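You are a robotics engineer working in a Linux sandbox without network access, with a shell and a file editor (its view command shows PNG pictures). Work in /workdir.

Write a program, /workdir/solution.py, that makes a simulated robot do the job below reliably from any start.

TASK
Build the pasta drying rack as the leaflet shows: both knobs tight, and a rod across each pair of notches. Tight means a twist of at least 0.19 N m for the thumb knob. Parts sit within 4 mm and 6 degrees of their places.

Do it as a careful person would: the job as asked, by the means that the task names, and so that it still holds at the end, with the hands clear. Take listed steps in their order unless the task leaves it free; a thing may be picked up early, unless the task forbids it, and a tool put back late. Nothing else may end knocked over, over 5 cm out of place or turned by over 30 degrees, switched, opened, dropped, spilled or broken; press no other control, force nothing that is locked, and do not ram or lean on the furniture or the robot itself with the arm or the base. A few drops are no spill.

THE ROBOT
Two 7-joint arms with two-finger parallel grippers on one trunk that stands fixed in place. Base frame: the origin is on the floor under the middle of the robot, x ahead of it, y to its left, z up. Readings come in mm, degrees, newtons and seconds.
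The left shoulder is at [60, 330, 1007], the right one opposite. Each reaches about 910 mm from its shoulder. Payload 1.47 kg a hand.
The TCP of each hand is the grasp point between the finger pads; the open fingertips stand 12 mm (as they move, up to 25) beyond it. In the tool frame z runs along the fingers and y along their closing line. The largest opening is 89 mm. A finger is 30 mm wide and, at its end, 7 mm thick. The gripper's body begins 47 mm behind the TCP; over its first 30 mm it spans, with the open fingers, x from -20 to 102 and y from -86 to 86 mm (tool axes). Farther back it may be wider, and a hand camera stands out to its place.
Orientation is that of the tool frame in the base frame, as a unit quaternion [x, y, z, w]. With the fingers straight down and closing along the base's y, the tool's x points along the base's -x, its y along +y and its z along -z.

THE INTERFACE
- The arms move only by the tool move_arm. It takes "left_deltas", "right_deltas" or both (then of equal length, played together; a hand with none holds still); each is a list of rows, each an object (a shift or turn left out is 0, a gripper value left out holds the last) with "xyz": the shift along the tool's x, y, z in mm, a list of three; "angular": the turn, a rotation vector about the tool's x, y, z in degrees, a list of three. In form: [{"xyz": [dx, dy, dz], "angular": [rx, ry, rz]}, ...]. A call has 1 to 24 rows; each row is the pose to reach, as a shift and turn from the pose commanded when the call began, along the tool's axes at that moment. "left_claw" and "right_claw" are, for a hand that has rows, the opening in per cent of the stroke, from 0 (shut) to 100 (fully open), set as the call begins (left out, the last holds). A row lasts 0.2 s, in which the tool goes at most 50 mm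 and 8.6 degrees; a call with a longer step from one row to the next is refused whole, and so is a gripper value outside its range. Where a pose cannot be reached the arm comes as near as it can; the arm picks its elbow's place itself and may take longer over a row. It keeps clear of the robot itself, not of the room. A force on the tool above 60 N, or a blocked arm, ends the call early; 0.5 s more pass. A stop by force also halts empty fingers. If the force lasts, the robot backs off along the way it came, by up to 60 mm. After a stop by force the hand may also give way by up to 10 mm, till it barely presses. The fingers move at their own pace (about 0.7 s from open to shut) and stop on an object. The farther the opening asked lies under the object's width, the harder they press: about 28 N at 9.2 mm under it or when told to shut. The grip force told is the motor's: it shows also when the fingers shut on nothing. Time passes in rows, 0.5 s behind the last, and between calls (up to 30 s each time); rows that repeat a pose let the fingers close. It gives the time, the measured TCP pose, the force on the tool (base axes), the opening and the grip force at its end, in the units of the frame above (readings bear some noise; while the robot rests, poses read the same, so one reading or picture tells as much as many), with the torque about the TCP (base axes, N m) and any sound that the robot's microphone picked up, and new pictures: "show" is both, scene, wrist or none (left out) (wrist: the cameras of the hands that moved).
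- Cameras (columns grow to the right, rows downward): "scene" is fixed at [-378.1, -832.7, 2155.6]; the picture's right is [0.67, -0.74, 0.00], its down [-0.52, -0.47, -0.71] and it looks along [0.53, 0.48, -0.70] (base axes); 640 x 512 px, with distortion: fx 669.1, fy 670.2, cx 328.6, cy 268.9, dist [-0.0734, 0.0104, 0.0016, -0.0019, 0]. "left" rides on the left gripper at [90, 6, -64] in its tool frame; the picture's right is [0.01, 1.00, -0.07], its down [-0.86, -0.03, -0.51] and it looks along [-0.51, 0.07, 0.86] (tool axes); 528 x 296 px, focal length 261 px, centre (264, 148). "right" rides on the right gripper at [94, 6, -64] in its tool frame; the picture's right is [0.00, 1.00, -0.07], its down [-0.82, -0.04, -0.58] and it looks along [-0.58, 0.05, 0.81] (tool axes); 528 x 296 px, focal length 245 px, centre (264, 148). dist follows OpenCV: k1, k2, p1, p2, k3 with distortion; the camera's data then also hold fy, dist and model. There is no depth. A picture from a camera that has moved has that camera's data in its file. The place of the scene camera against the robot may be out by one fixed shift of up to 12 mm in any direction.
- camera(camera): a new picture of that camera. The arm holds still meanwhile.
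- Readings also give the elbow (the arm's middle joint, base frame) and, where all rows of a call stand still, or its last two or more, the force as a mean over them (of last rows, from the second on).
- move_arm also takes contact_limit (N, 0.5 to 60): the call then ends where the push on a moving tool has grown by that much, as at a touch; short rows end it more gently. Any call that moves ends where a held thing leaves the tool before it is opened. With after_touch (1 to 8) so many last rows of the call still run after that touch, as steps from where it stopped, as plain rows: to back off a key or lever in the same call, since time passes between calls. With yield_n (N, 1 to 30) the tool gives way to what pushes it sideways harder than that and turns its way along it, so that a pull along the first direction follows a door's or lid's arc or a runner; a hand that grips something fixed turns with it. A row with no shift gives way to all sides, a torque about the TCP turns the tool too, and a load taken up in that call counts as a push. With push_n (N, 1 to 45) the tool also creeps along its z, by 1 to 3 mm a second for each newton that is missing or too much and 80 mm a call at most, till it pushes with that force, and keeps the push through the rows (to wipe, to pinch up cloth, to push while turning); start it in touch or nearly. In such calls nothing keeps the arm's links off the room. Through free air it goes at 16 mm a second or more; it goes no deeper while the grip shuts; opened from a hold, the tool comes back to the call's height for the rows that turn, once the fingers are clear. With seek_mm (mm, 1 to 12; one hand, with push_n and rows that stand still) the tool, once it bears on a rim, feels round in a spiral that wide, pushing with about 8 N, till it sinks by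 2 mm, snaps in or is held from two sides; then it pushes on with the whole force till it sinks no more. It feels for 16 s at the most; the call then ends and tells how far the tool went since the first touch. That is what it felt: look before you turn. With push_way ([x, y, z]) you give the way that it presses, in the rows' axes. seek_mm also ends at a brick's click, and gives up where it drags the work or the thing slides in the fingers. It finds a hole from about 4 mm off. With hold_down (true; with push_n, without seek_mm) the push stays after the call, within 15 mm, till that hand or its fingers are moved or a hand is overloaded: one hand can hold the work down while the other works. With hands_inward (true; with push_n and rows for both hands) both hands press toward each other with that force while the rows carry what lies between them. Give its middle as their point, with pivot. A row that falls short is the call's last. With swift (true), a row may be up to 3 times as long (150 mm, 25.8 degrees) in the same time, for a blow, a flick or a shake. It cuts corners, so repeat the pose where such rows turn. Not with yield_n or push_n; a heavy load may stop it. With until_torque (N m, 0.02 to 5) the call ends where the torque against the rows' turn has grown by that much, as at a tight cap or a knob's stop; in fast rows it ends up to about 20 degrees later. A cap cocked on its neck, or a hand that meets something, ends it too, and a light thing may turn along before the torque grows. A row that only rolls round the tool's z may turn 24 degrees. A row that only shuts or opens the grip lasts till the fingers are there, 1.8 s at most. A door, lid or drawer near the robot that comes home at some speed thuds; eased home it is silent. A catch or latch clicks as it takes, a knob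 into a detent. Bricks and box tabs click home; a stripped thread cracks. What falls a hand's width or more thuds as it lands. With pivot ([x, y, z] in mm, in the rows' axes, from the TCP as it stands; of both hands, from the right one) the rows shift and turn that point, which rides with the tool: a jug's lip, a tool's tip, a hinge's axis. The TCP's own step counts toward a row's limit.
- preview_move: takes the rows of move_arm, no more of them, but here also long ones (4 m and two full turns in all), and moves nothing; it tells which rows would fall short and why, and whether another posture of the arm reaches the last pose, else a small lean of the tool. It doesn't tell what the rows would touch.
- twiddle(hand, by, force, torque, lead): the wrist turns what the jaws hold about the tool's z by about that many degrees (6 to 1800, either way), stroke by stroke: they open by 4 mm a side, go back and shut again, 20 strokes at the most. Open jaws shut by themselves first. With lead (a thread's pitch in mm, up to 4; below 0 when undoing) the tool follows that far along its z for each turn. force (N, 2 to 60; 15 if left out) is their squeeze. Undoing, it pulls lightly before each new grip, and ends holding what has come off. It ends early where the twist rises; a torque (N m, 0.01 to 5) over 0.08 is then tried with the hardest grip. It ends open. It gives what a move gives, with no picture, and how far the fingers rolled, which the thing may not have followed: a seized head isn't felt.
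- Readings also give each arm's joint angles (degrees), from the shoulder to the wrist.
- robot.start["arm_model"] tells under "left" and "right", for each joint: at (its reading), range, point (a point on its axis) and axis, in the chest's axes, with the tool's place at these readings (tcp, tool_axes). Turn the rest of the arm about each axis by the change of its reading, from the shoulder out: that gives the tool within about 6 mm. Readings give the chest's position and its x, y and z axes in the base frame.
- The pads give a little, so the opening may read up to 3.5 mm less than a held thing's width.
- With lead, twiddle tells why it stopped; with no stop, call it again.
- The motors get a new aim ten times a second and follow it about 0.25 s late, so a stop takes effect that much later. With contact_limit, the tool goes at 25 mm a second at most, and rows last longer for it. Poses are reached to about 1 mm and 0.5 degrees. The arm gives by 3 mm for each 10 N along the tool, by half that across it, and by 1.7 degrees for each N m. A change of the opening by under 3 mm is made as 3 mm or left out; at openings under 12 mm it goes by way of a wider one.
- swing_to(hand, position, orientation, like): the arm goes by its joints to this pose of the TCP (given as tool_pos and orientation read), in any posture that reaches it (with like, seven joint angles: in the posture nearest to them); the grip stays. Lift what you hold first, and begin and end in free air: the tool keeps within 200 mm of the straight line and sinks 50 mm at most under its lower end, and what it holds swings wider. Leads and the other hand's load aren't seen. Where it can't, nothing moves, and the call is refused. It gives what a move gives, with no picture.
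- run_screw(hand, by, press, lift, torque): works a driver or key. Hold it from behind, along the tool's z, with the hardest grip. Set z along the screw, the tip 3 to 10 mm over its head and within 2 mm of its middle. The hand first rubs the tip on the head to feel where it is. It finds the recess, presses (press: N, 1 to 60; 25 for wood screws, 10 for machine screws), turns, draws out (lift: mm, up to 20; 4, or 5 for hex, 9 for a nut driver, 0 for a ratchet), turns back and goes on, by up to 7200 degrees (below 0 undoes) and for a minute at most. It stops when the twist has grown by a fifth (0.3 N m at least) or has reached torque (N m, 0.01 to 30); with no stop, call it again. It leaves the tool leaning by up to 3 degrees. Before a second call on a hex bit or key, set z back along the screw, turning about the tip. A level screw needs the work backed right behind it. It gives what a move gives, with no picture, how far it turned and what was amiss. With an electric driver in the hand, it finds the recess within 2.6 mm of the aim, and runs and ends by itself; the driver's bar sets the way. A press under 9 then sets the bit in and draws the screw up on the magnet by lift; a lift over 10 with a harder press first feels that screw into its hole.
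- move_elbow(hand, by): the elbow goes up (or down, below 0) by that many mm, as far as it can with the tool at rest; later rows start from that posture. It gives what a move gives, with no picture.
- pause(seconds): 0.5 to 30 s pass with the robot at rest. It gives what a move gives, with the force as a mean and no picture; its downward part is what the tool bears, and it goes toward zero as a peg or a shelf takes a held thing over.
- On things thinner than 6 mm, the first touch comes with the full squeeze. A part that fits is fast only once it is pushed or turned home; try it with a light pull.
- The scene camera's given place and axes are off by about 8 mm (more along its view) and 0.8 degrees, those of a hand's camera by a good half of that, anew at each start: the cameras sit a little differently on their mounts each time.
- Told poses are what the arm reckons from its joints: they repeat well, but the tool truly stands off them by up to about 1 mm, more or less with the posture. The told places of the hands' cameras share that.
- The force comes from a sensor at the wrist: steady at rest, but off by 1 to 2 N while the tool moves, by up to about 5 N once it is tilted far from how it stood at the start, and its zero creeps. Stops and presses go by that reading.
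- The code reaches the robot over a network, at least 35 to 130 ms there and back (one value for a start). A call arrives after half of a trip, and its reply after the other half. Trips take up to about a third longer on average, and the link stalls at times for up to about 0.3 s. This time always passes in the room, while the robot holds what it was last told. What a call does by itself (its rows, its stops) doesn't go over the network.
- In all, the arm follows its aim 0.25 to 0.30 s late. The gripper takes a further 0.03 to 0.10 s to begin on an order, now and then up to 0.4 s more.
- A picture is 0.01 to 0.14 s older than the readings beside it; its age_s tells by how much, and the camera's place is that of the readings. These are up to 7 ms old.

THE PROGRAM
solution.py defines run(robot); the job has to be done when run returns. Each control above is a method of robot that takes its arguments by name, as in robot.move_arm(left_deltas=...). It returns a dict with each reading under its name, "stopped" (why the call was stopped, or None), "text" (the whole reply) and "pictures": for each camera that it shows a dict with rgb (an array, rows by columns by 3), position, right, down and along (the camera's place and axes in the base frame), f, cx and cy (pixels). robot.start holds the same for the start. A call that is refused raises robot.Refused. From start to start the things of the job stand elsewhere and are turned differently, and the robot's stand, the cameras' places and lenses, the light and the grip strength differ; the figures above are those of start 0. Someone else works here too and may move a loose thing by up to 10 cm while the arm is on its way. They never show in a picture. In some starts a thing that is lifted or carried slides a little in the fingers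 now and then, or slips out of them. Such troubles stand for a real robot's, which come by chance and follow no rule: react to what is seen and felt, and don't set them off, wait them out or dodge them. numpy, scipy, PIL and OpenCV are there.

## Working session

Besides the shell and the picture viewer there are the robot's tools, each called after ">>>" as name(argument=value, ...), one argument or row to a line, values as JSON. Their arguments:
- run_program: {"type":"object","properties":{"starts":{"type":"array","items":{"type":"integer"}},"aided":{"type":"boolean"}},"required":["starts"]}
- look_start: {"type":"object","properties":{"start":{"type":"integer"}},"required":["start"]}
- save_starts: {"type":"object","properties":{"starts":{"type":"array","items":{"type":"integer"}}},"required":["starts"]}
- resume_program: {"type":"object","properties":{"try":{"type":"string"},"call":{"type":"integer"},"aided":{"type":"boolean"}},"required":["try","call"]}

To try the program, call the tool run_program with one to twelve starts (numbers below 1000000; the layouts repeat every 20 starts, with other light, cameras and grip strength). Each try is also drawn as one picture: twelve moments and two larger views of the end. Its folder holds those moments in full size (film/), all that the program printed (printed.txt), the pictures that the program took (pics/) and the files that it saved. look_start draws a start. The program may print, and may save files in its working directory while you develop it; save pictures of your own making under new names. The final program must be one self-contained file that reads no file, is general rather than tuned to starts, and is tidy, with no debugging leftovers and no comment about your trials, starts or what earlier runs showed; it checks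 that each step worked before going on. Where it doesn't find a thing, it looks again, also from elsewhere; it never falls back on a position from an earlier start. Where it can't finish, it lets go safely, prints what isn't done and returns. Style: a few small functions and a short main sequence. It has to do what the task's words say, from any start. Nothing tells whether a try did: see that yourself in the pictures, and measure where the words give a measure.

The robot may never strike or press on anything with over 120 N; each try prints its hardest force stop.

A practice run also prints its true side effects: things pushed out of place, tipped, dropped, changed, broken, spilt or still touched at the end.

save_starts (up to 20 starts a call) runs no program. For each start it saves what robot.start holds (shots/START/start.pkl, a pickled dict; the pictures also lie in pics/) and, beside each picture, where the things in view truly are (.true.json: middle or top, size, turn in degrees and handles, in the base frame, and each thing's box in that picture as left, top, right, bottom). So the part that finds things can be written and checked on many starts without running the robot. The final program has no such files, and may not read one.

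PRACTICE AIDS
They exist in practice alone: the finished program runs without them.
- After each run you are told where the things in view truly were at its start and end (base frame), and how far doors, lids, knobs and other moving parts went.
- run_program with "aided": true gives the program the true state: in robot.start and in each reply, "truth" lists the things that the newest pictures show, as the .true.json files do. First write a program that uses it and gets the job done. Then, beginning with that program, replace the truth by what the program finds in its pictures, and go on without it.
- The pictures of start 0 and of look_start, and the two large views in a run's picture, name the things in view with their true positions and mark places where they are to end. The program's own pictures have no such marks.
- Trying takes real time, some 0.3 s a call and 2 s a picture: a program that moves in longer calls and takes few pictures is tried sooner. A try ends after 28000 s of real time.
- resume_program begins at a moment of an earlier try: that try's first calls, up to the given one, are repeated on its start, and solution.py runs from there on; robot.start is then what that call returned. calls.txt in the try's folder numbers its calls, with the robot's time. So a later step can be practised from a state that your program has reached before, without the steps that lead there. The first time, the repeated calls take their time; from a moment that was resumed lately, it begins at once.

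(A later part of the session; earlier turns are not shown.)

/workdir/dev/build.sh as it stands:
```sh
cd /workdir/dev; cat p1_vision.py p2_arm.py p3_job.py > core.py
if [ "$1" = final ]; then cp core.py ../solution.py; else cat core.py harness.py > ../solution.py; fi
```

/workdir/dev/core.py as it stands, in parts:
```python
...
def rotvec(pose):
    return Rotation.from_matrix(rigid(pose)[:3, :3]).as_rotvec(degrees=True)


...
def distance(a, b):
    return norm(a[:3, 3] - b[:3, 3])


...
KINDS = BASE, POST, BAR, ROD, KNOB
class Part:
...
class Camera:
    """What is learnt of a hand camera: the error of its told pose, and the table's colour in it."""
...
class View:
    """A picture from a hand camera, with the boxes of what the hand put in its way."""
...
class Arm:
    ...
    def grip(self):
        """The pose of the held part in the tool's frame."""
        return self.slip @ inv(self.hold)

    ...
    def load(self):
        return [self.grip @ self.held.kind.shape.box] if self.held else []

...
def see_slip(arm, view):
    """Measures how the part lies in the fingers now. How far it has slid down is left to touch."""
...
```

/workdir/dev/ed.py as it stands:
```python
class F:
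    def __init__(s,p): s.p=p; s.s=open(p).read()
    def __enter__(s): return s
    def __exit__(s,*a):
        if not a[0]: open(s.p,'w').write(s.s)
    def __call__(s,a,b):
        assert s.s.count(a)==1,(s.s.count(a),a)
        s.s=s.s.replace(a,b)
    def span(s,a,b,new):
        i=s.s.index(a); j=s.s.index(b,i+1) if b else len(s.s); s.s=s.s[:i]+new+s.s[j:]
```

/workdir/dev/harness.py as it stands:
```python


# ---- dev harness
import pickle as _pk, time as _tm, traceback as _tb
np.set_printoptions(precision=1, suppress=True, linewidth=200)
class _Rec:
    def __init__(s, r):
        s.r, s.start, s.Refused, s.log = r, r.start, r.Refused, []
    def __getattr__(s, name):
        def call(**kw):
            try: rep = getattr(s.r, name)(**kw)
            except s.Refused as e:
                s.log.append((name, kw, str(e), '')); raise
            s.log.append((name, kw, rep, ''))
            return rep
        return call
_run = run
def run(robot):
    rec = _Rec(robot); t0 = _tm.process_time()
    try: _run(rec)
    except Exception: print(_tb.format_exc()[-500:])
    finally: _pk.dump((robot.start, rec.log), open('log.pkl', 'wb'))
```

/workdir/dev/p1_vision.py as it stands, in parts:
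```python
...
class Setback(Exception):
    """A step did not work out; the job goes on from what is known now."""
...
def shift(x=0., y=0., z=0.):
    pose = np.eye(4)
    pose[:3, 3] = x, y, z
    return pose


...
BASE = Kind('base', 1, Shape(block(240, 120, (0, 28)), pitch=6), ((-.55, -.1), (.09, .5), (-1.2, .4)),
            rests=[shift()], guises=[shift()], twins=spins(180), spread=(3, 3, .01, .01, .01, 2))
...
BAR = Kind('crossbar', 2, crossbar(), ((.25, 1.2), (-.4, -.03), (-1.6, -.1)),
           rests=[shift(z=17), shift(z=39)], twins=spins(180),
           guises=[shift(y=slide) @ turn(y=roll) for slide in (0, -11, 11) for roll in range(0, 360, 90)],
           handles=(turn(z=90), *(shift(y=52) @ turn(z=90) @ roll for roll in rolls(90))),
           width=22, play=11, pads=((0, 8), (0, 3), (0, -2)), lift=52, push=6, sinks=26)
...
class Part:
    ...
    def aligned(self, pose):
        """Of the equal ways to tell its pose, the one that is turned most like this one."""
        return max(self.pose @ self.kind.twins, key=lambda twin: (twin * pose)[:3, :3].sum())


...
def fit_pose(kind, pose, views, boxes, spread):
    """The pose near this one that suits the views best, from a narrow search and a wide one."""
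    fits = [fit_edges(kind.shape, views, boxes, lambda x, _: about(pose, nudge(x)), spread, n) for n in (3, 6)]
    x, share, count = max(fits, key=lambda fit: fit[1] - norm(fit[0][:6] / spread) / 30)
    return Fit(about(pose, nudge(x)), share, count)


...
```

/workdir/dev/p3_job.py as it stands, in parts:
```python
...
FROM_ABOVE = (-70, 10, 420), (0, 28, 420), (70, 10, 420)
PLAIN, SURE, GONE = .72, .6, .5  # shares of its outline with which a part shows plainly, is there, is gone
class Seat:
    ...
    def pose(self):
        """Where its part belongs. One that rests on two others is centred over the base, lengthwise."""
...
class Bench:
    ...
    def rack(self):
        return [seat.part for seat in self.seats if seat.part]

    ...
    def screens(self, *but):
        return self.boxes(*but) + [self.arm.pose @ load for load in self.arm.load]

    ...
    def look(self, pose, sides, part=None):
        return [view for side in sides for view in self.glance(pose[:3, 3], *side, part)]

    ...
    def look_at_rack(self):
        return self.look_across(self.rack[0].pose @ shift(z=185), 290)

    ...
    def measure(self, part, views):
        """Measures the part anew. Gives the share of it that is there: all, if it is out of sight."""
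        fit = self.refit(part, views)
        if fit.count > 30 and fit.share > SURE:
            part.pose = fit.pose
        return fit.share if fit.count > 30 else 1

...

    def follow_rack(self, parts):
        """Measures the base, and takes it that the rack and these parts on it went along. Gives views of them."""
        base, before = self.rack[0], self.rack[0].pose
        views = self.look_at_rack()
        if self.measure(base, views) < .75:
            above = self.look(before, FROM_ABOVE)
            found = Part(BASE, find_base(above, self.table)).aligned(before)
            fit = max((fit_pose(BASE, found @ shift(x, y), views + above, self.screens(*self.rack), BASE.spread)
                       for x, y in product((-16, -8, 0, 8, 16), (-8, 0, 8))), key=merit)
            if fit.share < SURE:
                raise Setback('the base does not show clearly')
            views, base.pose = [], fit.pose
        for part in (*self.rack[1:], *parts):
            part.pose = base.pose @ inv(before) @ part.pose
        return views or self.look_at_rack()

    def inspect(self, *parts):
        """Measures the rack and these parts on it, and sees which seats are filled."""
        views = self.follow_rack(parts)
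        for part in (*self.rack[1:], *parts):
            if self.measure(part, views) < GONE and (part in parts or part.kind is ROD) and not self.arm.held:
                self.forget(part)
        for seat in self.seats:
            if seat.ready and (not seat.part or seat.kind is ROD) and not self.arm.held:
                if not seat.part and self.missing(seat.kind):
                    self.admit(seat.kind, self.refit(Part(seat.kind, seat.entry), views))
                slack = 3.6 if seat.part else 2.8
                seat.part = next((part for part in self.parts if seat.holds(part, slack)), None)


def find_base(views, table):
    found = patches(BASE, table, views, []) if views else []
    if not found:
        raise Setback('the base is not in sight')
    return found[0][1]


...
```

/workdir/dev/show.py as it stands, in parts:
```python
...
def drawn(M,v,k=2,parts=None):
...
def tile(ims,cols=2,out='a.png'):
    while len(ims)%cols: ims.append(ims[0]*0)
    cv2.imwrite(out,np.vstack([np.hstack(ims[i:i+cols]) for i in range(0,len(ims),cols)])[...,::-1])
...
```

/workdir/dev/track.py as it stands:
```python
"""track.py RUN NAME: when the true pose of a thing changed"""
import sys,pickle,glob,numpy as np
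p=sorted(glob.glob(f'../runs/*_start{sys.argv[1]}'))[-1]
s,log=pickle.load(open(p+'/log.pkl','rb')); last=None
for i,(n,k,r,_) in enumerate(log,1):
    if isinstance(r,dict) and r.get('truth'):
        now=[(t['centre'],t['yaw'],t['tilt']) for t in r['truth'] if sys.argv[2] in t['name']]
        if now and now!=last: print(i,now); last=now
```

```bash
cd /workdir/dev && cat > slips2.py <<'E'
import pickle,types,glob,numpy as np
from core import *
K={k.name:k for k in KINDS}
def mk(d):
    v=View.__new__(View); v.__dict__.update(d); v.camera=Camera(); v.camera.grey=d['grey']; return v
for f in glob.glob('hand/slips_*'):
  out=[]
  for D in pickle.load(open(f,'rb')):
    arm=types.SimpleNamespace(grip=D['slip']@inv(D['hold']),pose=D['pose'],hold=D['hold'],slip=D['slip'],held=Part(K[D['kind']],None))
    see_slip(arm,mk(D['view'])); a,b=arm.slip@inv(arm.hold),D['out']@inv(arm.hold)
    out.append(f"{D['kind'][0]} {distance(a,b):.1f}/{norm(rotvec(inv(a)@b)):.1f}")
  print(f[11:],' '.join(out))
E
python slips2.py; sleep 120; grep -n -B3 -A3 "does not show\|knob is no" /tmp/r31.txt | cut -c1-250
```

```text
022_start26.pk p 0.0/0.0 p 0.0/0.0 c 0.0/0.0 c 0.0/0.0 c 0.0/0.0 k 0.0/0.0 k 0.0/0.0 r 0.0/0.0 r 0.0/0.0 r 0.0/0.0 r 0.0/0.0 r 0.0/0.0 r 0.0/0.0
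020_start12.pk p 0.0/0.0 p 0.0/0.0 c 1.1/0.8 c 0.0/0.0 k 0.0/0.0 k 0.0/0.0 r 0.0/0.0 r 0.0/0.0 r 0.0/0.0 r 0.0/0.0 r 0.0/0.0 r 0.0/0.0
10-309 pick knob left [455.7 251.6 761.1] e[-0.3 -0.3  0.2] y-45 t0
11-309 >> MOVED knob 93
12-314 knob 1v 0.45/110 d1.9 e[-88.1  31.    0.2] y-45 t0
13:314 >> Setback: a knob is no longer where it was.
14-327 REFUSED it found no way ther
15-342 admit knob True 0.93/358 e[-0.1 -0.3  0. ] y-45 t0
16-342 pick knob left [455.9 251.8 760.9] e[-0.1 -0.3  0. ] y-45 t0
17-345 knob 1v 0.94/110 d1.0 e[-0.1  0.2  0.8] y-45 t0
18-348 knob 2v 0.52/224 d0.3 e[ 40.9 -80.6   1.1] y-48 t0
19:349 >> Setback: a knob is no longer where it was.
20-364 admit knob True 0.87/357 e[-0.1 -0.4  0.1] y-48 t0
21-364 pick knob left [414.9 332.6 760.9] e[-0.1 -0.4  0.1] y-48 t0
22-367 knob 1v 0.95/110 d0.9 e[-0.1 -0.3  0.9] y-48 t0
--
220-762 rod 1v 0.92/66 d0.2 e[-0.6 -0.5  0.4] y-177 t90
221-762 rod 1v 1.00/24 d1.0 e[ 0.8 -0.2 -0.3] y3 t90
222-764 set_in rod right lean0 slip [ 0.4  0.  -0.2] -0.7 e[0.6 0.3 0.4] y-175 t90 pecks [-0.2]
223:778 >> Setback: the base does not show clearly.
224-782 pick rod right [336.1  32.2 925.6] e[ 0.1 -0.8 -0.4] y-177 t90
225-794 set_in rod right lean0 slip [-0.3 -0.   0.2] -0.4 e[-0.1 -0.1 -0.3] y-177 t90 pecks [-0.5]
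226-800 base 2v 0.73/154 d0.5 e[0.7 0.  0.4] y-87 t0 | rod 2v 0.95/298 d1.0 e[ 0.1 -0.8 -0.4] y-177 t90 | rod 1v 0.94/124 d0.3 e[-0.2 -0.9 -0.3] y-177 t90 | rod 2v 0.95/205 d0.3 e[-0.2 -0.5 -0.4] y-177 t90 | base 1v 1.00/7 d0.5 e[0.6 0.6 0.4] y-87 t0
```

```bash
cd /workdir/dev && python - <<'E'
from ed import F
with F('p3_job.py') as r:
    r.span('''    def follow_rack(self, parts):''','''    def inspect(self, *parts):''','''    def find_rack(self, riders, views):
        """The pose of a base that may have been moved, with these parts on it."""
        base = self.rack[0]
        above = self.look(base.pose, FROM_ABOVE)
        found = Part(BASE, find_base(above, self.table)).aligned(base.pose)
        fits = [fit_pose(BASE, guess, views + above, self.screens(base, *riders)
                         + [guess @ inv(base.pose) @ part.box for part in riders], BASE.spread)
                for guess in (base.pose, *(found @ shift(x, y) for x, y in product((-16, -8, 0, 8, 16), (-8, 0, 8))))]
        fit = max(fits, key=merit)
        if fit.share < SURE:
            raise Setback('the base does not show clearly')
        return fit.pose

    def follow_rack(self, riders):
        """Measures the base, and takes it that these parts on it went along. Gives views of them."""
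        base, before, views = self.rack[0], self.rack[0].pose, self.look_at_rack()
        if self.measure(base, views) < .75:
            base.pose = self.find_rack(riders, views)
        for part in riders:
            part.pose = base.pose @ inv(before) @ part.pose
        return views if distance(base.pose, before) < 10 else self.look_at_rack()

''')
    r('''        views = self.follow_rack(parts)
        for part in (*self.rack[1:], *parts):
''','''        riders = [*self.rack[1:], *parts]
        views = self.follow_rack(riders)
        for part in riders:
''')
E
sh build.sh; grep -n "^778\|^ *77[0-9]" /tmp/r31.txt | tr '|' '\n' | cut -c1-100 | head -5; grep "base 2v" /tmp/r31.txt | sed 's/.*\(base 2v [^ ]*\).*/\1/' | tr '\n' ' '
cat >> slips2.py <<'E'
D=pickle.load(open('hand/slips_020_start12.pk','rb'))[2]
arm=types.SimpleNamespace(grip=D['slip']@inv(D['hold']),pose=D['pose'],hold=D['hold'],slip=D['slip'],held=Part(K[D['kind']],None)); see_slip(arm,mk(D['view']))
print([(arm.pose@s@inv(arm.hold))[:3,3] for s in (D['slip'],D['out'],arm.slip)],[t['centre'] for t in D['truth'] if 'cross' in t['name']])
E
python slips2.py | tail -1
```

```text
223:778 >> Setback: the base does not show clearly.
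base 2v 0.94/265 base 2v 0.94/265 base 2v 0.95/265 base 2v 0.95/267 base 2v 0.94/266 base 2v 0.94/267 base 2v 0.95/266 base 2v 0.87/267 base 2v 0.99/183 base 2v 0.89/203 base 2v 0.83/217 base 2v 0.85/212 base 2v 0.77/163 [array([468.05620762,  43.81099854, 991.87732391]), array([468.87599617,  43.66659881, 991.8975712 ]), array([467.7908814 ,  43.85698993, 992.05458134])] [[294.0, 438.0, 759.0], [469.0, 43.0, 991.0]]
```

```bash
cd /workdir/dev && cat >> slips2.py <<'E'
import core
g=core.fit_edges
def h(*a):
    r=g(*a); print(r[0],round(r[1],2),r[2]); return r
core.fit_edges=h; arm.slip=D['slip']; see_slip(arm,mk(D['view'])); print(arm.grip[:3,3])
E
python slips2.py | tail -22 | head -10
```

```text
 -0.01171449] 0.41 132
[ 0.13810364 -0.04188684 -4.84300671  1.34702442  0.46619694 -0.11407882
  0.0800018 ] 0.46 143
[ 1.12232976 -0.03543209  2.37744436  1.24809991  0.34421231 -0.91474383
 -0.07210007] 0.42 144
[ 0.92294433  0.07952291  9.44381871 -2.54254131  0.88134143 -0.28263723
 -0.07959093] 0.36 146
[ 1.58038249 -0.02556329 -0.48160019  1.68058663  1.6251252  -2.04124321
  0.20352436] 0.3 152
[-1.03227486  0.01277446 -1.22420974 -0.60145234 -0.48554397 -1.20782805
```

```bash
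cd /workdir/dev && sed -i 's/^import core$/import core; np.set_printoptions(precision=1,suppress=True,linewidth=200)/' slips2.py; python slips2.py | tail -22 | head -10; python - <<'E'
import pickle,show,core,numpy as np
from core import *
D=pickle.load(open('hand/slips_020_start12.pk','rb'))[2]
v=View.__new__(View); v.__dict__.update(D['view']); v.camera=Camera()
show.tile([show.drawn(core,v,2,[(BAR,D['pose']@D['out']@inv(D['hold']),[])])],1)
E
```

```text
[ 0.8 -0.   1.3  0.7  0.2 -0.4 -0.1] 0.73 136
[ 0.2 -0.1  2.5  3.9  0.4 -0.1 -0. ] 0.69 137
[ 2.7 -0.2  4.3  5.5  0.4  0.1  0.1] 0.47 134
[ 0.   0.  -0.2 -0.   0.  -0.5 -0. ] 0.45 132
[-0.3 -0.2 -6.5  5.8  0.3 -0.4 -0.1] 0.93 137
[ 1.1 -0.2 -1.3  6.7  0.3  0.1 -0. ] 0.6 137
[ 0.5 -0.   7.8  0.7  0.3 -0.5 -0.2] 0.73 135
[ 1.1  0.1  3.2 -2.5  0.8 -0.2  0. ] 0.36 144
[ 1.1 -0.1  3.   3.2  0.9 -0.6 -0. ] 0.37 145
[ 0.5  0.   2.5 -0.9 -0.4 -1.8 -0. ] 0.39 119
```

View /workdir/dev/a.png

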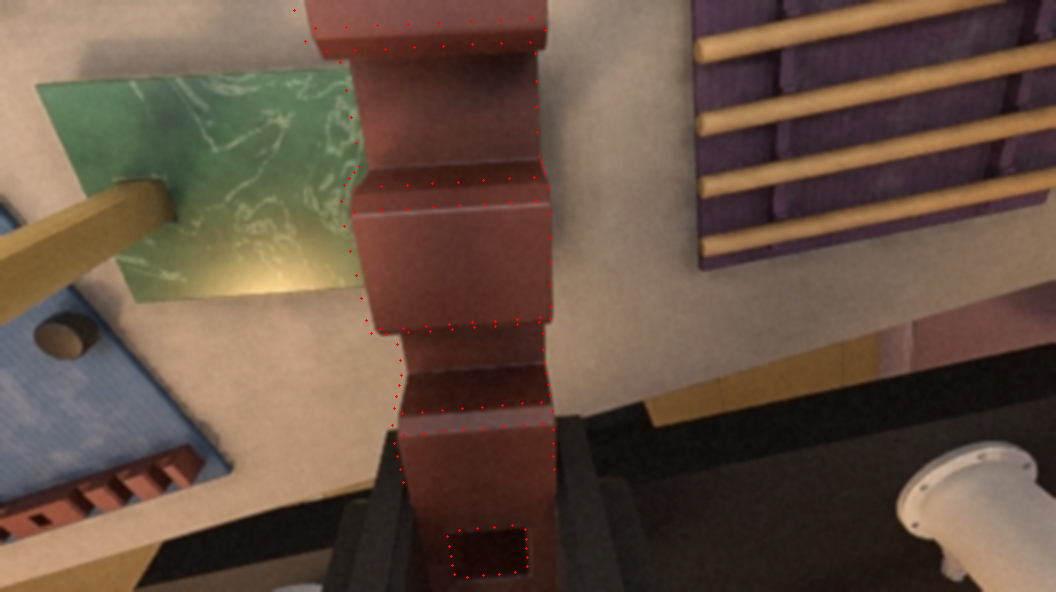

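```bash
cd /workdir/dev && sh build.sh && tail -3 ../solution.py
```

```text
    try: _run(rec)
    except Exception: print(_tb.format_exc()[-500:])
    finally: _pk.dump((robot.start, rec.log), open('log.pkl', 'wb'))
```

>>> run_program(
  starts=[200,201,202,203,207,209,212,213,215,217,218,219],
  aided=true,
)

```text
start 200: the program ran to its end; ended at 2042 s after 955 calls; force stops 0; side effects: none; picture: runs/024_start200/film.png
truly, at the start (base frame, mm): green marble base middle [663.0, -67.0, 750.0], turned -91.0 degrees; rack post middle [679.0, 317.0, 847.0], turned -89.0 degrees; notched crossbar middle [497.0, 232.0, 755.0], turned -86.0 degrees; rack post middle [688.0, 195.0, 847.0], turned -86.0 degrees; notched crossbar middle [556.0, 236.0, 755.0], turned -86.0 degrees; drying rod middle [556.0, -364.0, 760.0], turned -177.0 degrees; drying rod middle [595.0, -362.0, 760.0], turned -177.0 degrees; drying rod middle [635.0, -360.0, 760.0], turned -177.0 degrees; drying rod middle [675.0, -358.0, 760.0], turned -177.0 degrees; drying rod middle [713.0, -357.0, 760.0], turned 3.0 degrees; drying rod middle [753.0, -355.0, 760.0], turned 3.0 degrees; thumb knob middle [711.0, 348.0, 754.0], turned 105.0 degrees; thumb knob middle [643.0, 353.0, 754.0], turned 165.0 degrees; blue drying mat middle [598.0, 240.0, 748.0], turned -86.0 degrees; purple drying mat middle [654.0, -359.0, 747.0], turned -87.0 degrees
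truly, at the end (base frame, mm): green marble base middle [663.0, -67.0, 750.0], turned -91.0 degrees; rack post middle [665.0, 25.0, 849.0], turned -90.0 degrees; notched crossbar middle [665.0, 25.0, 929.0], turned -1.0 degrees; rack post middle [662.0, -159.0, 849.0], turned -1.0 degrees; notched crossbar middle [661.0, -159.0, 929.0], turned 179.0 degrees; drying rod middle [562.0, -67.0, 934.0], turned -1.0 degrees; drying rod middle [594.0, -67.0, 934.0], turned -1.0 degrees; drying rod middle [627.0, -67.0, 934.0], turned -1.0 degrees; drying rod middle [700.0, -68.0, 934.0], turned -1.0 degrees; drying rod middle [732.0, -68.0, 934.0], turned -1.0 degrees; drying rod middle [765.0, -69.0, 934.0], turned -1.0 degrees; thumb knob middle [665.0, 25.0, 951.0], turned -112.0 degrees; thumb knob middle [662.0, -159.0, 951.0], turned 33.0 degrees
Setback: a post did not come up.
The rack is built.

start 201: the program ran to its end; ended at 1171 s after 521 calls; force stops 0; side effects: none; picture: runs/024_start201/film.png
truly, at the start (base frame, mm): green marble base middle [574.0, 107.0, 762.0], turned -33.0 degrees; rack post middle [680.0, 495.0, 864.0], turned 84.0 degrees; notched crossbar middle [479.0, 431.0, 767.0], turned -93.0 degrees; rack post middle [673.0, 367.0, 864.0], turned -93.0 degrees; notched crossbar middle [540.0, 427.0, 767.0], turned -93.0 degrees; drying rod middle [467.0, -222.0, 771.0], turned 165.0 degrees; drying rod middle [505.0, -233.0, 771.0], turned 165.0 degrees; drying rod middle [542.0, -243.0, 771.0], turned -15.0 degrees; drying rod middle [581.0, -253.0, 771.0], turned -15.0 degrees; drying rod middle [620.0, -264.0, 771.0], turned -15.0 degrees; drying rod middle [658.0, -275.0, 771.0], turned -15.0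 degrees; thumb knob middle [660.0, 297.0, 766.0], turned -71.0 degrees; thumb knob middle [612.0, 319.0, 766.0], turned 30.0 degrees; blue drying mat middle [585.0, 425.0, 760.0], turned -93.0 degrees; purple drying mat middle [562.0, -248.0, 758.0], turned -105.0 degrees
truly, at the end (base frame, mm): green marble base middle [574.0, 107.0, 762.0], turned -34.0 degrees; rack post middle [495.0, 161.0, 866.0], turned 56.0 degrees; notched crossbar middle [495.0, 161.0, 951.0], turned -125.0 degrees; rack post middle [653.0, 53.0, 866.0], turned -123.0 degrees; notched crossbar middle [653.0, 53.0, 951.0], turned -124.0 degrees; drying rod middle [551.0, 75.0, 956.0], turned 56.0 degrees; drying rod middle [532.0, 48.0, 956.0], turned 56.0 degrees; drying rod middle [635.0, 194.0, 956.0], turned -125.0 degrees; drying rod middle [615.0, 167.0, 956.0], turned 55.0 degrees; drying rod middle [514.0, 20.0, 956.0], turned -124.0 degrees; drying rod middle [596.0, 139.0, 956.0], turned 56.0 degrees; thumb knob middle [653.0, 53.0, 973.0], turned 163.0 degrees; thumb knob middle [495.0, 161.0, 973.0], turned -9.0 degrees
The rack is built.

start 202: the program ran to its end; ended at 1285 s after 548 calls; force stops 0; side effects: none; picture: runs/024_start202/film.png
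truly, at the start (base frame, mm): green marble base middle [443.0, 119.0, 762.0], turned -100.0 degrees; rack post middle [453.0, 534.0, 862.0], turned 93.0 degrees; notched crossbar middle [263.0, 450.0, 767.0], turned -87.0 degrees; rack post middle [460.0, 408.0, 862.0], turned -87.0 degrees; notched crossbar middle [324.0, 454.0, 767.0], turned -87.0 degrees; drying rod middle [393.0, -296.0, 773.0], turned 36.0 degrees; drying rod middle [423.0, -275.0, 773.0], turned 36.0 degrees; drying rod middle [453.0, -253.0, 773.0], turned 36.0 degrees; drying rod middle [483.0, -232.0, 773.0], turned 36.0 degrees; drying rod middle [514.0, -210.0, 773.0], turned -144.0 degrees; drying rod middle [544.0, -189.0, 773.0], turned -144.0 degrees; thumb knob middle [399.0, 342.0, 766.0], turned -126.0 degrees; thumb knob middle [547.0, 560.0, 757.0], turned -55.0 degrees; purple drying mat middle [469.0, -243.0, 759.0], turned -54.0 degrees; pasta rack leaflet middle [681.0, 266.0, 875.0], turned -90.0 degrees; blue drying mat middle [368.0, 456.0, 760.0], turned -87.0 degrees
truly, at the end (base frame, mm): green marble base middle [444.0, 119.0, 762.0], turned -104.0 degrees; rack post middle [467.0, 211.0, 864.0], turned 76.0 degrees; notched crossbar middle [467.0, 211.0, 947.0], turned 166.0 degrees; rack post middle [422.0, 28.0, 864.0], turned -104.0 degrees; notched crossbar middle [423.0, 27.0, 947.0], turned 166.0 degrees; drying rod middle [482.0, 110.0, 953.0], turned 167.0 degrees; drying rod middle [343.0, 145.0, 953.0], turned 166.0 degrees; drying rod middle [515.0, 102.0, 953.0], turned 166.0 degrees; drying rod middle [376.0, 136.0, 953.0], turned 167.0 degrees; drying rod middle [408.0, 129.0, 953.0], turned -14.0 degrees; drying rod middle [547.0, 95.0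, 953.0], turned -13.0 degrees; thumb knob middle [422.0, 28.0, 969.0], turned -150.0 degrees; thumb knob middle [467.0, 211.0, 969.0], turned 29.0 degrees; blue drying mat middle [368.0, 456.0, 760.0], turned -87.0 degrees
The rack is built.

start 203: the program ran to its end; ended at 1164 s after 508 calls; force stops 0; side effects: none; picture: runs/024_start203/film.png
truly, at the start (base frame, mm): green marble base middle [459.0, 46.0, 758.0], turned -134.0 degrees; rack post middle [520.0, 428.0, 852.0], turned 86.0 degrees; notched crossbar middle [330.0, 386.0, 763.0], turned -98.0 degrees; rack post middle [503.0, 311.0, 852.0], turned -98.0 degrees; notched crossbar middle [387.0, 378.0, 763.0], turned -98.0 degrees; drying rod middle [330.0, -283.0, 770.0], turned 175.0 degrees; drying rod middle [370.0, -287.0, 770.0], turned 175.0 degrees; drying rod middle [410.0, -291.0, 770.0], turned 175.0 degrees; drying rod middle [450.0, -294.0, 770.0], turned 175.0 degrees; drying rod middle [488.0, -298.0, 770.0], turned -5.0 degrees; drying rod middle [528.0, -302.0, 770.0], turned -5.0 degrees; thumb knob middle [473.0, 273.0, 762.0], turned -34.0 degrees; thumb knob middle [417.0, 258.0, 762.0], turned 15.0 degrees; purple drying mat middle [429.0, -292.0, 756.0], turned -95.0 degrees; blue drying mat middle [428.0, 372.0, 757.0], turned -98.0 degrees; pasta rack leaflet middle [725.0, 92.0, 885.0], turned -94.0 degrees
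truly, at the end (base frame, mm): green marble base middle [459.0, 46.0, 758.0], turned -134.0 degrees; rack post middle [521.0, 110.0, 854.0], turned 46.0 degrees; notched crossbar middle [521.0, 110.0, 932.0], turned 136.0 degrees; rack post middle [398.0, -18.0, 854.0], turned -134.0 degrees; notched crossbar middle [398.0, -18.0, 932.0], turned 137.0 degrees; drying rod middle [389.0, 114.0, 937.0], turned -44.0 degrees; drying rod middle [411.0, 93.0, 937.0], turned -44.0 degrees; drying rod middle [434.0, 71.0, 937.0], turned 136.0 degrees; drying rod middle [509.0, 1.0, 937.0], turned -44.0 degrees; drying rod middle [531.0, -21.0, 937.0], turned 136.0 degrees; drying rod middle [486.0, 22.0, 937.0], turned 136.0 degrees; thumb knob middle [521.0, 110.0, 953.0], turned 140.0 degrees; thumb knob middle [398.0, -18.0, 953.0], turned 124.0 degrees; blue drying mat middle [428.0, 372.0, 757.0], turned -98.0 degrees; purple drying mat middle [429.0, -292.0, 756.0], turned -95.0 degrees
The rack is built.

start 207: the program ran to its end; ended at 1211 s after 529 calls; force stops 0; side effects: none; picture: runs/024_start207/film.png
truly, at the start (base frame, mm): green marble base middle [530.0, 6.0, 760.0], turned -3.0 degrees; rack post middle [647.0, 405.0, 862.0], turned 84.0 degrees; notched crossbar middle [443.0, 352.0, 766.0], turned -96.0 degrees; rack post middle [634.0, 278.0, 862.0], turned -96.0 degrees; notched crossbar middle [504.0, 345.0, 766.0], turned -96.0 degrees; drying rod middle [369.0, -211.0, 770.0], turned 165.0 degrees; drying rod middle [406.0, -221.0, 770.0], turned 165.0 degrees; drying rod middle [441.0, -230.0, 770.0], turned -15.0 degrees; drying rod middle [478.0, -240.0, 770.0], turned -15.0 degrees; drying rod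 middle [515.0, -250.0, 770.0], turned -15.0 degrees; drying rod middle [552.0, -260.0, 770.0], turned -15.0 degrees; thumb knob middle [697.0, 308.0, 760.0], turned -101.0 degrees; thumb knob middle [562.0, 251.0, 765.0], turned 70.0 degrees; purple drying mat middle [460.0, -235.0, 757.0], turned -105.0 degrees; pasta rack leaflet middle [787.0, 0.0, 869.0], turned -90.0 degrees
truly, at the end (base frame, mm): green marble base middle [531.0, 9.0, 760.0], turned -11.0 degrees; rack post middle [436.0, 28.0, 865.0], turned 80.0 degrees; notched crossbar middle [436.0, 28.0, 949.0], turned 79.0 degrees; rack post middle [626.0, -8.0, 865.0], turned -100.0 degrees; notched crossbar middle [626.0, -8.0, 949.0], turned 79.0 degrees; drying rod middle [539.0, 48.0, 955.0], turned -101.0 degrees; drying rod middle [545.0, 81.0, 955.0], turned -101.0 degrees; drying rod middle [524.0, -28.0, 955.0], turned -101.0 degrees; drying rod middle [551.0, 115.0, 955.0], turned -101.0 degrees; drying rod middle [518.0, -62.0, 955.0], turned 79.0 degrees; drying rod middle [511.0, -96.0, 955.0], turned 79.0 degrees; thumb knob middle [436.0, 28.0, 972.0], turned -59.0 degrees; thumb knob middle [626.0, -8.0, 972.0], turned -175.0 degrees
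The rack is built.

start 209: the program ran to its end; ended at 1087 s after 500 calls; force stops 0; side effects: none; picture: runs/024_start209/film.png
truly, at the start (base frame, mm): green marble base middle [584.0, 55.0, 763.0], turned -57.0 degrees; rack post middle [683.0, 423.0, 862.0], turned 84.0 degrees; notched crossbar middle [483.0, 371.0, 768.0], turned -96.0 degrees; rack post middle [669.0, 298.0, 862.0], turned -96.0 degrees; notched crossbar middle [543.0, 364.0, 768.0], turned -96.0 degrees; drying rod middle [444.0, -232.0, 772.0], turned -5.0 degrees; drying rod middle [483.0, -235.0, 772.0], turned -5.0 degrees; drying rod middle [521.0, -238.0, 772.0], turned -5.0 degrees; drying rod middle [560.0, -241.0, 772.0], turned -5.0 degrees; drying rod middle [600.0, -244.0, 772.0], turned 175.0 degrees; drying rod middle [639.0, -248.0, 772.0], turned 175.0 degrees; thumb knob middle [708.0, 250.0, 767.0], turned 103.0 degrees; thumb knob middle [554.0, 221.0, 760.0], turned 77.0 degrees; blue drying mat middle [587.0, 359.0, 761.0], turned -96.0 degrees; purple drying mat middle [541.0, -240.0, 759.0], turned -95.0 degrees
truly, at the end (base frame, mm): green marble base middle [584.0, 55.0, 763.0], turned -57.0 degrees; rack post middle [539.0, 137.0, 865.0], turned 33.0 degrees; notched crossbar middle [544.0, 141.0, 947.0], turned -147.0 degrees; rack post middle [642.0, -19.0, 865.0], turned -147.0 degrees; notched crossbar middle [647.0, -16.0, 947.0], turned -147.0 degrees; drying rod middle [444.0, -232.0, 772.0], turned -5.0 degrees; drying rod middle [483.0, -235.0, 772.0], turned -5.0 degrees; drying rod middle [521.0, -238.0, 772.0], turned -5.0 degrees; drying rod middle [560.0, -241.0, 772.0], turned -5.0 degrees; drying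 rod middle [684.0, 120.0, 944.0], turned 33.0 degrees; drying rod middle [639.0, -248.0, 772.0], turned 175.0 degrees; thumb knob middle [649.0, -15.0, 969.0], turned 123.0 degrees; thumb knob middle [545.0, 142.0, 969.0], turned 40.0 degrees
Setback: a rod is no longer where it was.
Setback: a rod is no longer where it was.
Setback: a rod is no longer where it was.
Setback: a rod is no longer where it was.
Setback: a rod is no longer where it was.
Setback: a rod is no longer where it was.
Setback: a rod did not come up.
Not done: rod, rod, rod, rod, rod, rod.

start 212: the program ran to its end; ended at 1099 s after 498 calls; force stops 0; side effects: none; picture: runs/024_start212/film.png
truly, at the start (base frame, mm): green marble base middle [485.0, 137.0, 754.0], turned -100.0 degrees; rack post middle [480.0, 532.0, 854.0], turned 96.0 degrees; notched crossbar middle [294.0, 438.0, 759.0], turned -84.0 degrees; rack post middle [493.0, 406.0, 854.0], turned -84.0 degrees; notched crossbar middle [355.0, 445.0, 759.0], turned -84.0 degrees; drying rod middle [390.0, -206.0, 763.0], turned -2.0 degrees; drying rod middle [431.0, -207.0, 763.0], turned 178.0 degrees; drying rod middle [468.0, -209.0, 763.0], turned -2.0 degrees; drying rod middle [507.0, -210.0, 763.0], turned -2.0 degrees; drying rod middle [545.0, -211.0, 763.0], turned -2.0 degrees; drying rod middle [584.0, -212.0, 763.0], turned -2.0 degrees; thumb knob middle [534.0, 359.0, 758.0], turned -75.0 degrees; thumb knob middle [432.0, 331.0, 758.0], turned -17.0 degrees; purple drying mat middle [488.0, -209.0, 750.0], turned -92.0 degrees; pasta rack leaflet middle [718.0, 177.0, 874.0], turned -85.0 degrees; blue drying mat middle [399.0, 449.0, 752.0], turned -84.0 degrees
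truly, at the end (base frame, mm): green marble base middle [487.0, 137.0, 754.0], turned -106.0 degrees; rack post middle [514.0, 227.0, 856.0], turned 74.0 degrees; notched crossbar middle [515.0, 227.0, 939.0], turned 163.0 degrees; rack post middle [462.0, 46.0, 856.0], turned -106.0 degrees; notched crossbar middle [462.0, 46.0, 939.0], turned 164.0 degrees; drying rod middle [420.0, 157.0, 945.0], turned -16.0 degrees; drying rod middle [452.0, 147.0, 945.0], turned 164.0 degrees; drying rod middle [388.0, 166.0, 945.0], turned -16.0 degrees; drying rod middle [524.0, 124.0, 945.0], turned 164.0 degrees; drying rod middle [556.0, 116.0, 945.0], turned -16.0 degrees; thumb knob middle [461.0, 46.0, 961.0], turned 178.0 degrees; thumb knob middle [514.0, 227.0, 961.0], turned -106.0 degrees; blue drying mat middle [399.0, 449.0, 752.0], turned -84.0 degrees
The rack is built.

start 213: the program ran to its end; ended at 1172 s after 489 calls; force stops 0; side effects: none; picture: runs/024_start213/film.png
truly, at the start (base frame, mm): green marble base middle [382.0, 111.0, 757.0], turned 82.0 degrees; rack post middle [478.0, 490.0, 859.0], turned 90.0 degrees; notched crossbar middle [280.0, 413.0, 762.0], turned -90.0 degrees; rack post middle [479.0, 361.0, 859.0], turned -90.0 degrees; notched crossbar middle [342.0, 414.0, 762.0], turned -90.0 degrees; drying rod middle [305.0, -169.0, 766.0], turned 0.0 degrees; drying rod middle [348.0, -169.0, 766.0], turned 0.0 degrees; drying rod middle [391.0, -168.0, 766.0], turned 0.0 degrees; drying rod middle [433.0, -168.0, 766.0], turned 0.0 degrees; drying rod middle [478.0, -168.0, 766.0], turned -180.0 degrees; drying rod middle [521.0, -168.0, 766.0], turned -180.0 degrees; thumb knob middle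 [414.0, 515.0, 761.0], turned -3.0 degrees; thumb knob middle [252.0, 459.0, 761.0], turned 173.0 degrees; blue drying mat middle [387.0, 414.0, 754.0], turned -90.0 degrees; purple drying mat middle [413.0, -168.0, 752.0], turned -90.0 degrees; pasta rack leaflet middle [681.0, 142.0, 876.0], turned -90.0 degrees
truly, at the end (base frame, mm): green marble base middle [382.0, 111.0, 757.0], turned 82.0 degrees; rack post middle [395.0, 207.0, 861.0], turned 82.0 degrees; notched crossbar middle [396.0, 207.0, 946.0], turned 173.0 degrees; rack post middle [369.0, 16.0, 861.0], turned -97.0 degrees; notched crossbar middle [369.0, 16.0, 946.0], turned 172.0 degrees; drying rod middle [310.0, 121.0, 952.0], turned -8.0 degrees; drying rod middle [344.0, 116.0, 952.0], turned -8.0 degrees; drying rod middle [276.0, 126.0, 952.0], turned -8.0 degrees; drying rod middle [454.0, 101.0, 952.0], turned -8.0 degrees; drying rod middle [488.0, 96.0, 952.0], turned 172.0 degrees; drying rod middle [421.0, 106.0, 952.0], turned 172.0 degrees; thumb knob middle [369.0, 16.0, 969.0], turned -78.0 degrees; thumb knob middle [395.0, 207.0, 969.0], turned 83.0 degrees; blue drying mat middle [387.0, 414.0, 754.0], turned -90.0 degrees
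The rack is built.

start 215: the program ran to its end; ended at 1239 s after 518 calls; force stops 0; side effects: none; picture: runs/024_start215/film.png
truly, at the start (base frame, mm): green marble base middle [389.0, 90.0, 764.0], turned -175.0 degrees; rack post middle [464.0, 501.0, 861.0], turned 94.0 degrees; notched crossbar middle [247.0, 439.0, 769.0], turned -92.0 degrees; rack post middle [465.0, 379.0, 861.0], turned -90.0 degrees; notched crossbar middle [336.0, 429.0, 769.0], turned -90.0 degrees; drying rod middle [315.0, -182.0, 775.0], turned -5.0 degrees; drying rod middle [353.0, -185.0, 775.0], turned -5.0 degrees; drying rod middle [391.0, -189.0, 775.0], turned 175.0 degrees; drying rod middle [429.0, -192.0, 775.0], turned 175.0 degrees; drying rod middle [467.0, -196.0, 775.0], turned 175.0 degrees; drying rod middle [505.0, -199.0, 775.0], turned 175.0 degrees; thumb knob middle [508.0, 458.0, 768.0], turned 146.0 degrees; thumb knob middle [469.0, 287.0, 760.0], turned 132.0 degrees; purple drying mat middle [410.0, -191.0, 761.0], turned -95.0 degrees; pasta rack leaflet middle [656.0, 211.0, 888.0], turned -92.0 degrees; blue drying mat middle [378.0, 429.0, 762.0], turned -90.0 degrees
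truly, at the end (base frame, mm): green marble base middle [389.0, 90.0, 764.0], turned -175.0 degrees; rack post middle [298.0, 83.0, 863.0], turned 5.0 degrees; notched crossbar middle [298.0, 82.0, 943.0], turned -85.0 degrees; rack post middle [480.0, 99.0, 863.0], turned -85.0 degrees; notched crossbar middle [480.0, 99.0, 943.0], turned 94.0 degrees; drying rod middle [383.0, 159.0, 948.0], turned -85.0 degrees; drying rod middle [381.0, 191.0, 948.0], turned 95.0 degrees; drying rod middle [393.0, 54.0, 948.0], turned 95.0 degrees; drying rod middle [395.0, 21.0, 948.0], turned 95.0 degrees; drying rod middle [398.0, -11.0, 948.0], turned 95.0 degrees; drying rod middle [385.0, 127.0, 948.0], turned 95.0 degrees; thumb knob middle [480.0, 99.0, 964.0], turned 6.0 degrees; thumb knob middle [298.0, 83.0, 964.0], turned 43.0 degrees; blue drying mat middle [378.0, 429.0, 762.0], turned -90.0 degrees
The rack is built.

start 217: the program ran to its end; ended at 1088 s after 470 calls; force stops 0; side effects: none; picture: runs/024_start217/film.png
truly, at the start (base frame, mm): green marble base middle [510.0, 23.0, 751.0], turned -58.0 degrees; rack post middle [640.0, 388.0, 846.0], turned -17.0 degrees; notched crossbar middle [445.0, 364.0, 756.0], turned -104.0 degrees; rack post middle [612.0, 272.0, 846.0], turned -104.0 degrees; notched crossbar middle [501.0, 350.0, 756.0], turned -104.0 degrees; drying rod middle [406.0, -299.0, 761.0], turned 158.0 degrees; drying rod middle [440.0, -314.0, 761.0], turned 158.0 degrees; drying rod middle [473.0, -327.0, 761.0], turned -22.0 degrees; drying rod middle [507.0, -341.0, 761.0], turned -22.0 degrees; drying rod middle [542.0, -356.0, 761.0], turned -22.0 degrees; drying rod middle [576.0,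 -370.0, 761.0], turned -22.0 degrees; thumb knob middle [578.0, 247.0, 755.0], turned -94.0 degrees; thumb knob middle [681.0, 377.0, 755.0], turned -32.0 degrees; purple drying mat middle [491.0, -335.0, 748.0], turned -112.0 degrees; blue drying mat middle [541.0, 341.0, 749.0], turned -104.0 degrees
truly, at the end (base frame, mm): green marble base middle [510.0, 23.0, 751.0], turned -58.0 degrees; rack post middle [463.0, 99.0, 848.0], turned -58.0 degrees; notched crossbar middle [463.0, 99.0, 927.0], turned -149.0 degrees; rack post middle [557.0, -53.0, 848.0], turned -148.0 degrees; notched crossbar middle [557.0, -53.0, 927.0], turned -149.0 degrees; drying rod middle [480.0, 5.0, 931.0], turned -148.0 degrees; drying rod middle [594.0, 76.0, 932.0], turned -148.0 degrees; drying rod middle [452.0, -11.0, 931.0], turned 32.0 degrees; drying rod middle [567.0, 59.0, 932.0], turned 32.0 degrees; drying rod middle [425.0, -28.0, 931.0], turned 32.0 degrees; drying rod middle [540.0, 42.0, 931.0], turned 32.0 degrees; thumb knob middle [463.0, 99.0, 947.0], turned -131.0 degrees; thumb knob middle [557.0, -53.0, 947.0], turned -8.0 degrees
The rack is built.

start 218: the program ran to its end; ended at 1191 s after 518 calls; force stops 0; side effects: none; picture: runs/024_start218/film.png
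truly, at the start (base frame, mm): green marble base middle [491.0, -37.0, 758.0], turned -83.0 degrees; rack post middle [568.0, 354.0, 856.0], turned -180.0 degrees; notched crossbar middle [373.0, 296.0, 763.0], turned -94.0 degrees; rack post middle [558.0, 231.0, 856.0], turned -94.0 degrees; notched crossbar middle [432.0, 292.0, 763.0], turned -94.0 degrees; drying rod middle [329.0, -362.0, 768.0], turned -178.0 degrees; drying rod middle [367.0, -361.0, 768.0], turned -178.0 degrees; drying rod middle [404.0, -360.0, 768.0], turned -178.0 degrees; drying rod middle [442.0, -359.0, 768.0], turned -178.0 degrees; drying rod middle [479.0, -357.0, 768.0], turned 2.0 degrees; drying rod middle [517.0, -356.0, 768.0], turned 2.0 degrees; thumb knob middle [510.0, 205.0, 762.0], turned -81.0 degrees; thumb knob middle [581.0, 156.0, 762.0], turned -88.0 degrees; purple drying mat middle [423.0, -359.0, 754.0], turned -88.0 degrees; blue drying mat middle [475.0, 289.0, 756.0], turned -94.0 degrees
truly, at the end (base frame, mm): green marble base middle [491.0, -37.0, 758.0], turned -83.0 degrees; rack post middle [480.0, 56.0, 858.0], turned -172.0 degrees; notched crossbar middle [480.0, 55.0, 939.0], turned -174.0 degrees; rack post middle [502.0, -128.0, 858.0], turned -171.0 degrees; notched crossbar middle [502.0, -128.0, 939.0], turned -174.0 degrees; drying rod middle [528.0, -30.0, 944.0], turned 7.0 degrees; drying rod middle [389.0, -47.0, 944.0], turned 7.0 degrees; drying rod middle [421.0, -43.0, 944.0], turned 7.0 degrees; drying rod middle [454.0, -40.0, 944.0], turned 7.0 degrees; drying rod middle [560.0, -27.0, 944.0], turned -173.0 degrees; drying rod middle [593.0, -24.0, 944.0], turned -174.0 degrees; thumb knob middle [502.0, -128.0, 961.0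], turned 133.0 degrees; thumb knob middle [480.0, 56.0, 961.0], turned 128.0 degrees; purple drying mat middle [424.0, -359.0, 754.0], turned -88.0 degrees
The rack is built.

start 219: the program ran to its end; ended at 1151 s after 529 calls; force stops 0; side effects: none; picture: runs/024_start219/film.png
truly, at the start (base frame, mm): green marble base middle [511.0, 31.0, 756.0], turned 5.0 degrees; rack post middle [581.0, 403.0, 854.0], turned 88.0 degrees; notched crossbar middle [390.0, 338.0, 762.0], turned -92.0 degrees; rack post middle [577.0, 281.0, 854.0], turned -92.0 degrees; notched crossbar middle [449.0, 336.0, 762.0], turned -92.0 degrees; drying rod middle [389.0, -235.0, 765.0], turned 5.0 degrees; drying rod middle [428.0, -232.0, 765.0], turned -175.0 degrees; drying rod middle [466.0, -228.0, 765.0], turned -175.0 degrees; drying rod middle [503.0, -224.0, 765.0], turned -175.0 degrees; drying rod middle [540.0, -221.0, 765.0], turned 5.0 degrees; drying rod middle [579.0, -217.0, 765.0], turned -175.0 degrees; thumb knob middle [595.0, 223.0, 761.0], turned -77.0 degrees; thumb knob middle [496.0, 189.0, 752.0], turned 166.0 degrees; purple drying mat middle [484.0, -226.0, 752.0], turned -85.0 degrees; blue drying mat middle [492.0, 335.0, 754.0], turned -92.0 degrees
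truly, at the end (base frame, mm): green marble base middle [511.0, 31.0, 756.0], turned 5.0 degrees; rack post middle [419.0, 24.0, 856.0], turned 5.0 degrees; notched crossbar middle [419.0, 24.0, 937.0], turned 95.0 degrees; rack post middle [603.0, 38.0, 856.0], turned -85.0 degrees; notched crossbar middle [603.0, 38.0, 937.0], turned 95.0 degrees; drying rod middle [508.0, 68.0, 942.0], turned 95.0 degrees; drying rod middle [519.0, -71.0, 942.0], turned -85.0 degrees; drying rod middle [504.0, 100.0, 942.0], turned -85.0 degrees; drying rod middle [515.0, -6.0, 942.0], turned -85.0 degrees; drying rod middle [502.0, 133.0, 942.0], turned 95.0 degrees; drying rod middle [516.0, -39.0, 942.0], turned -85.0 degrees; thumb knob middle [603.0, 38.0, 959.0], turned 106.0 degrees; thumb knob middle [419.0, 24.0, 959.0], turned -122.0 degrees
The rack is built.
```

```bash
cd /workdir/dev && python chk.py 024; (python replay.py 024_start209 150 500 -vv > /tmp/r209.txt 2>&1) & (python replay.py 024_start200 100 > /tmp/r200.txt 2>&1); wait; grep -c . /tmp/r209.txt /tmp/r200.txt; python track.py 209 post | tail -30
```

```text
024_start200 base moved 0mm 0d | post 0.8mm 1d |sbar 1.2mm 0d |knob 0.8mm 0d | rod 2.1mm 0d
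024_start201 base moved 0mm -1d | post 0.4mm 1d |sbar 0.5mm 1d |knob 0.5mm 0d | rod 1.7mm 1d
024_start202 base moved 1mm -4d | post 1.1mm 0d |sbar 1.9mm 0d |knob 1.4mm 0d | rod 1.7mm 1d
024_start203 base moved 0mm 0d | post 0.7mm 0d |sbar 0.7mm 1d |knob 0.7mm 0d | rod 2.3mm 0d
024_start207 base moved 3mm -8d | post 1.6mm 1d |sbar 1.3mm 0d |knob 1.5mm 0d | rod 1.7mm 0d
024_start209 base moved 0mm 0d | post 8.0mm 0d |sbar 15.2mm 0d |knob 17.4mm 5d | rod 222.8mm 0d
024_start212 base moved 2mm -6d | post 1.3mm 0d |sbar 2.3mm 1d |knob 1.5mm 0d | rod 2.7mm 0d
024_start213 base moved 0mm 0d | post 1.2mm 1d |sbar 1.5mm 1d |knob 1.2mm 0d | rod 1.0mm 0d
024_start215 base moved 0mm 0d | post 1.1mm 0d |sbar 1.1mm 1d |knob 1.2mm 0d | rod 1.1mm 0d
024_start217 base moved 0mm 0d | post 0.4mm 0d |sbar 0.5mm 1d |knob 0.4mm 0d | rod 1.8mm 0d
024_start218 base moved 0mm 0d | post 1.4mm 2d |sbar 0.7mm 1d |knob 1.4mm 0d | rod 2.6mm 1d
024_start219 base moved 0mm 0d | post 0.5mm 0d |sbar 0.7mm 0d |knob 0.5mm 0d | rod 1.5mm 0d
/tmp/r209.txt:241
/tmp/r200.txt:128
120 [([683.0, 423.0, 862.0], 84.0, 0), ([636.0, -24.0, 864.0], -147.0, 0)]
133 [([683.0, 423.0, 910.0], 84.0, 0), ([636.0, -24.0, 864.0], -147.0, 0)]
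134 [([632.0, 260.0, 918.0], 59.0, 0), ([636.0, -24.0, 864.0], -147.0, 0)]
135 [([533.0, 133.0, 913.0], 33.0, 1), ([636.0, -24.0, 864.0], -147.0, 0)]
136 [([533.0, 134.0, 913.0], 33.0, 1), ([636.0, -24.0, 864.0], -147.0, 0)]
137 [([533.0, 133.0, 913.0], 34.0, 0), ([636.0, -24.0, 864.0], -147.0, 0)]
138 [([533.0, 133.0, 864.0], 34.0, 0), ([636.0, -24.0, 864.0], -147.0, 0)]
139 [([532.0, 133.0, 864.0], 33.0, 0), ([636.0, -24.0, 864.0], -147.0, 0)]
140 [([533.0, 133.0, 864.0], 33.0, 0), ([636.0, -24.0, 864.0], -147.0, 0)]
161 [([533.0, 133.0, 864.0], 33.0, 0), ([636.0, -24.0, 864.0], -146.0, 0)]
211 [([533.0, 133.0, 864.0], 34.0, 0), ([636.0, -24.0, 864.0], -146.0, 0)]
212 [([533.0, 133.0, 864.0], 33.0, 0), ([636.0, -24.0, 864.0], -146.0, 0)]
227 [([532.0, 133.0, 864.0], 31.0, 0), ([636.0, -24.0, 864.0], -146.0, 0)]
237 [([533.0, 133.0, 864.0], 33.0, 0), ([636.0, -24.0, 864.0], -146.0, 0)]
240 [([532.0, 133.0, 864.0], 34.0, 0), ([636.0, -24.0, 864.0], -146.0, 0)]
263 [([532.0, 133.0, 864.0], 34.0, 0), ([636.0, -23.0, 864.0], -146.0, 0)]
264 [([532.0, 133.0, 864.0], 34.0, 0), ([636.0, -24.0, 864.0], -146.0, 0)]
266 [([532.0, 133.0, 864.0], 34.0, 0), ([636.0, -24.0, 864.0], -147.0, 0)]
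282 [([532.0, 133.0, 864.0], 34.0, 0), ([636.0, -23.0, 864.0], -149.0, 0)]
292 [([532.0, 133.0, 864.0], 34.0, 0), ([635.0, -24.0, 864.0], -146.0, 0)]
295 [([532.0, 133.0, 864.0], 34.0, 0), ([636.0, -24.0, 864.0], -145.0, 0)]
331 [([533.0, 134.0, 865.0], 33.0, 1), ([636.0, -23.0, 864.0], -146.0, 0)]
332 [([535.0, 135.0, 865.0], 34.0, 2), ([638.0, -22.0, 865.0], -145.0, 2)]
333 [([539.0, 137.0, 865.0], 33.0, 4), ([642.0, -19.0, 865.0], -147.0, 4)]
356 [([539.0, 137.0, 865.0], 33.0, 5), ([643.0, -19.0, 865.0], -147.0, 5)]
358 [([538.0, 137.0, 865.0], 33.0, 4), ([642.0, -19.0, 865.0], -147.0, 4)]
493 [([539.0, 137.0, 865.0], 33.0, 5), ([642.0, -19.0, 865.0], -147.0, 5)]
495 [([539.0, 137.0, 865.0], 33.0, 4), ([642.0, -19.0, 865.0], -147.0, 4)]
496 [([540.0, 138.0, 865.0], 33.0, 6), ([643.0, -18.0, 865.0], -147.0, 5)]
497 [([539.0, 137.0, 865.0], 33.0, 4), ([642.0, -19.0, 865.0], -147.0, 4)]
```

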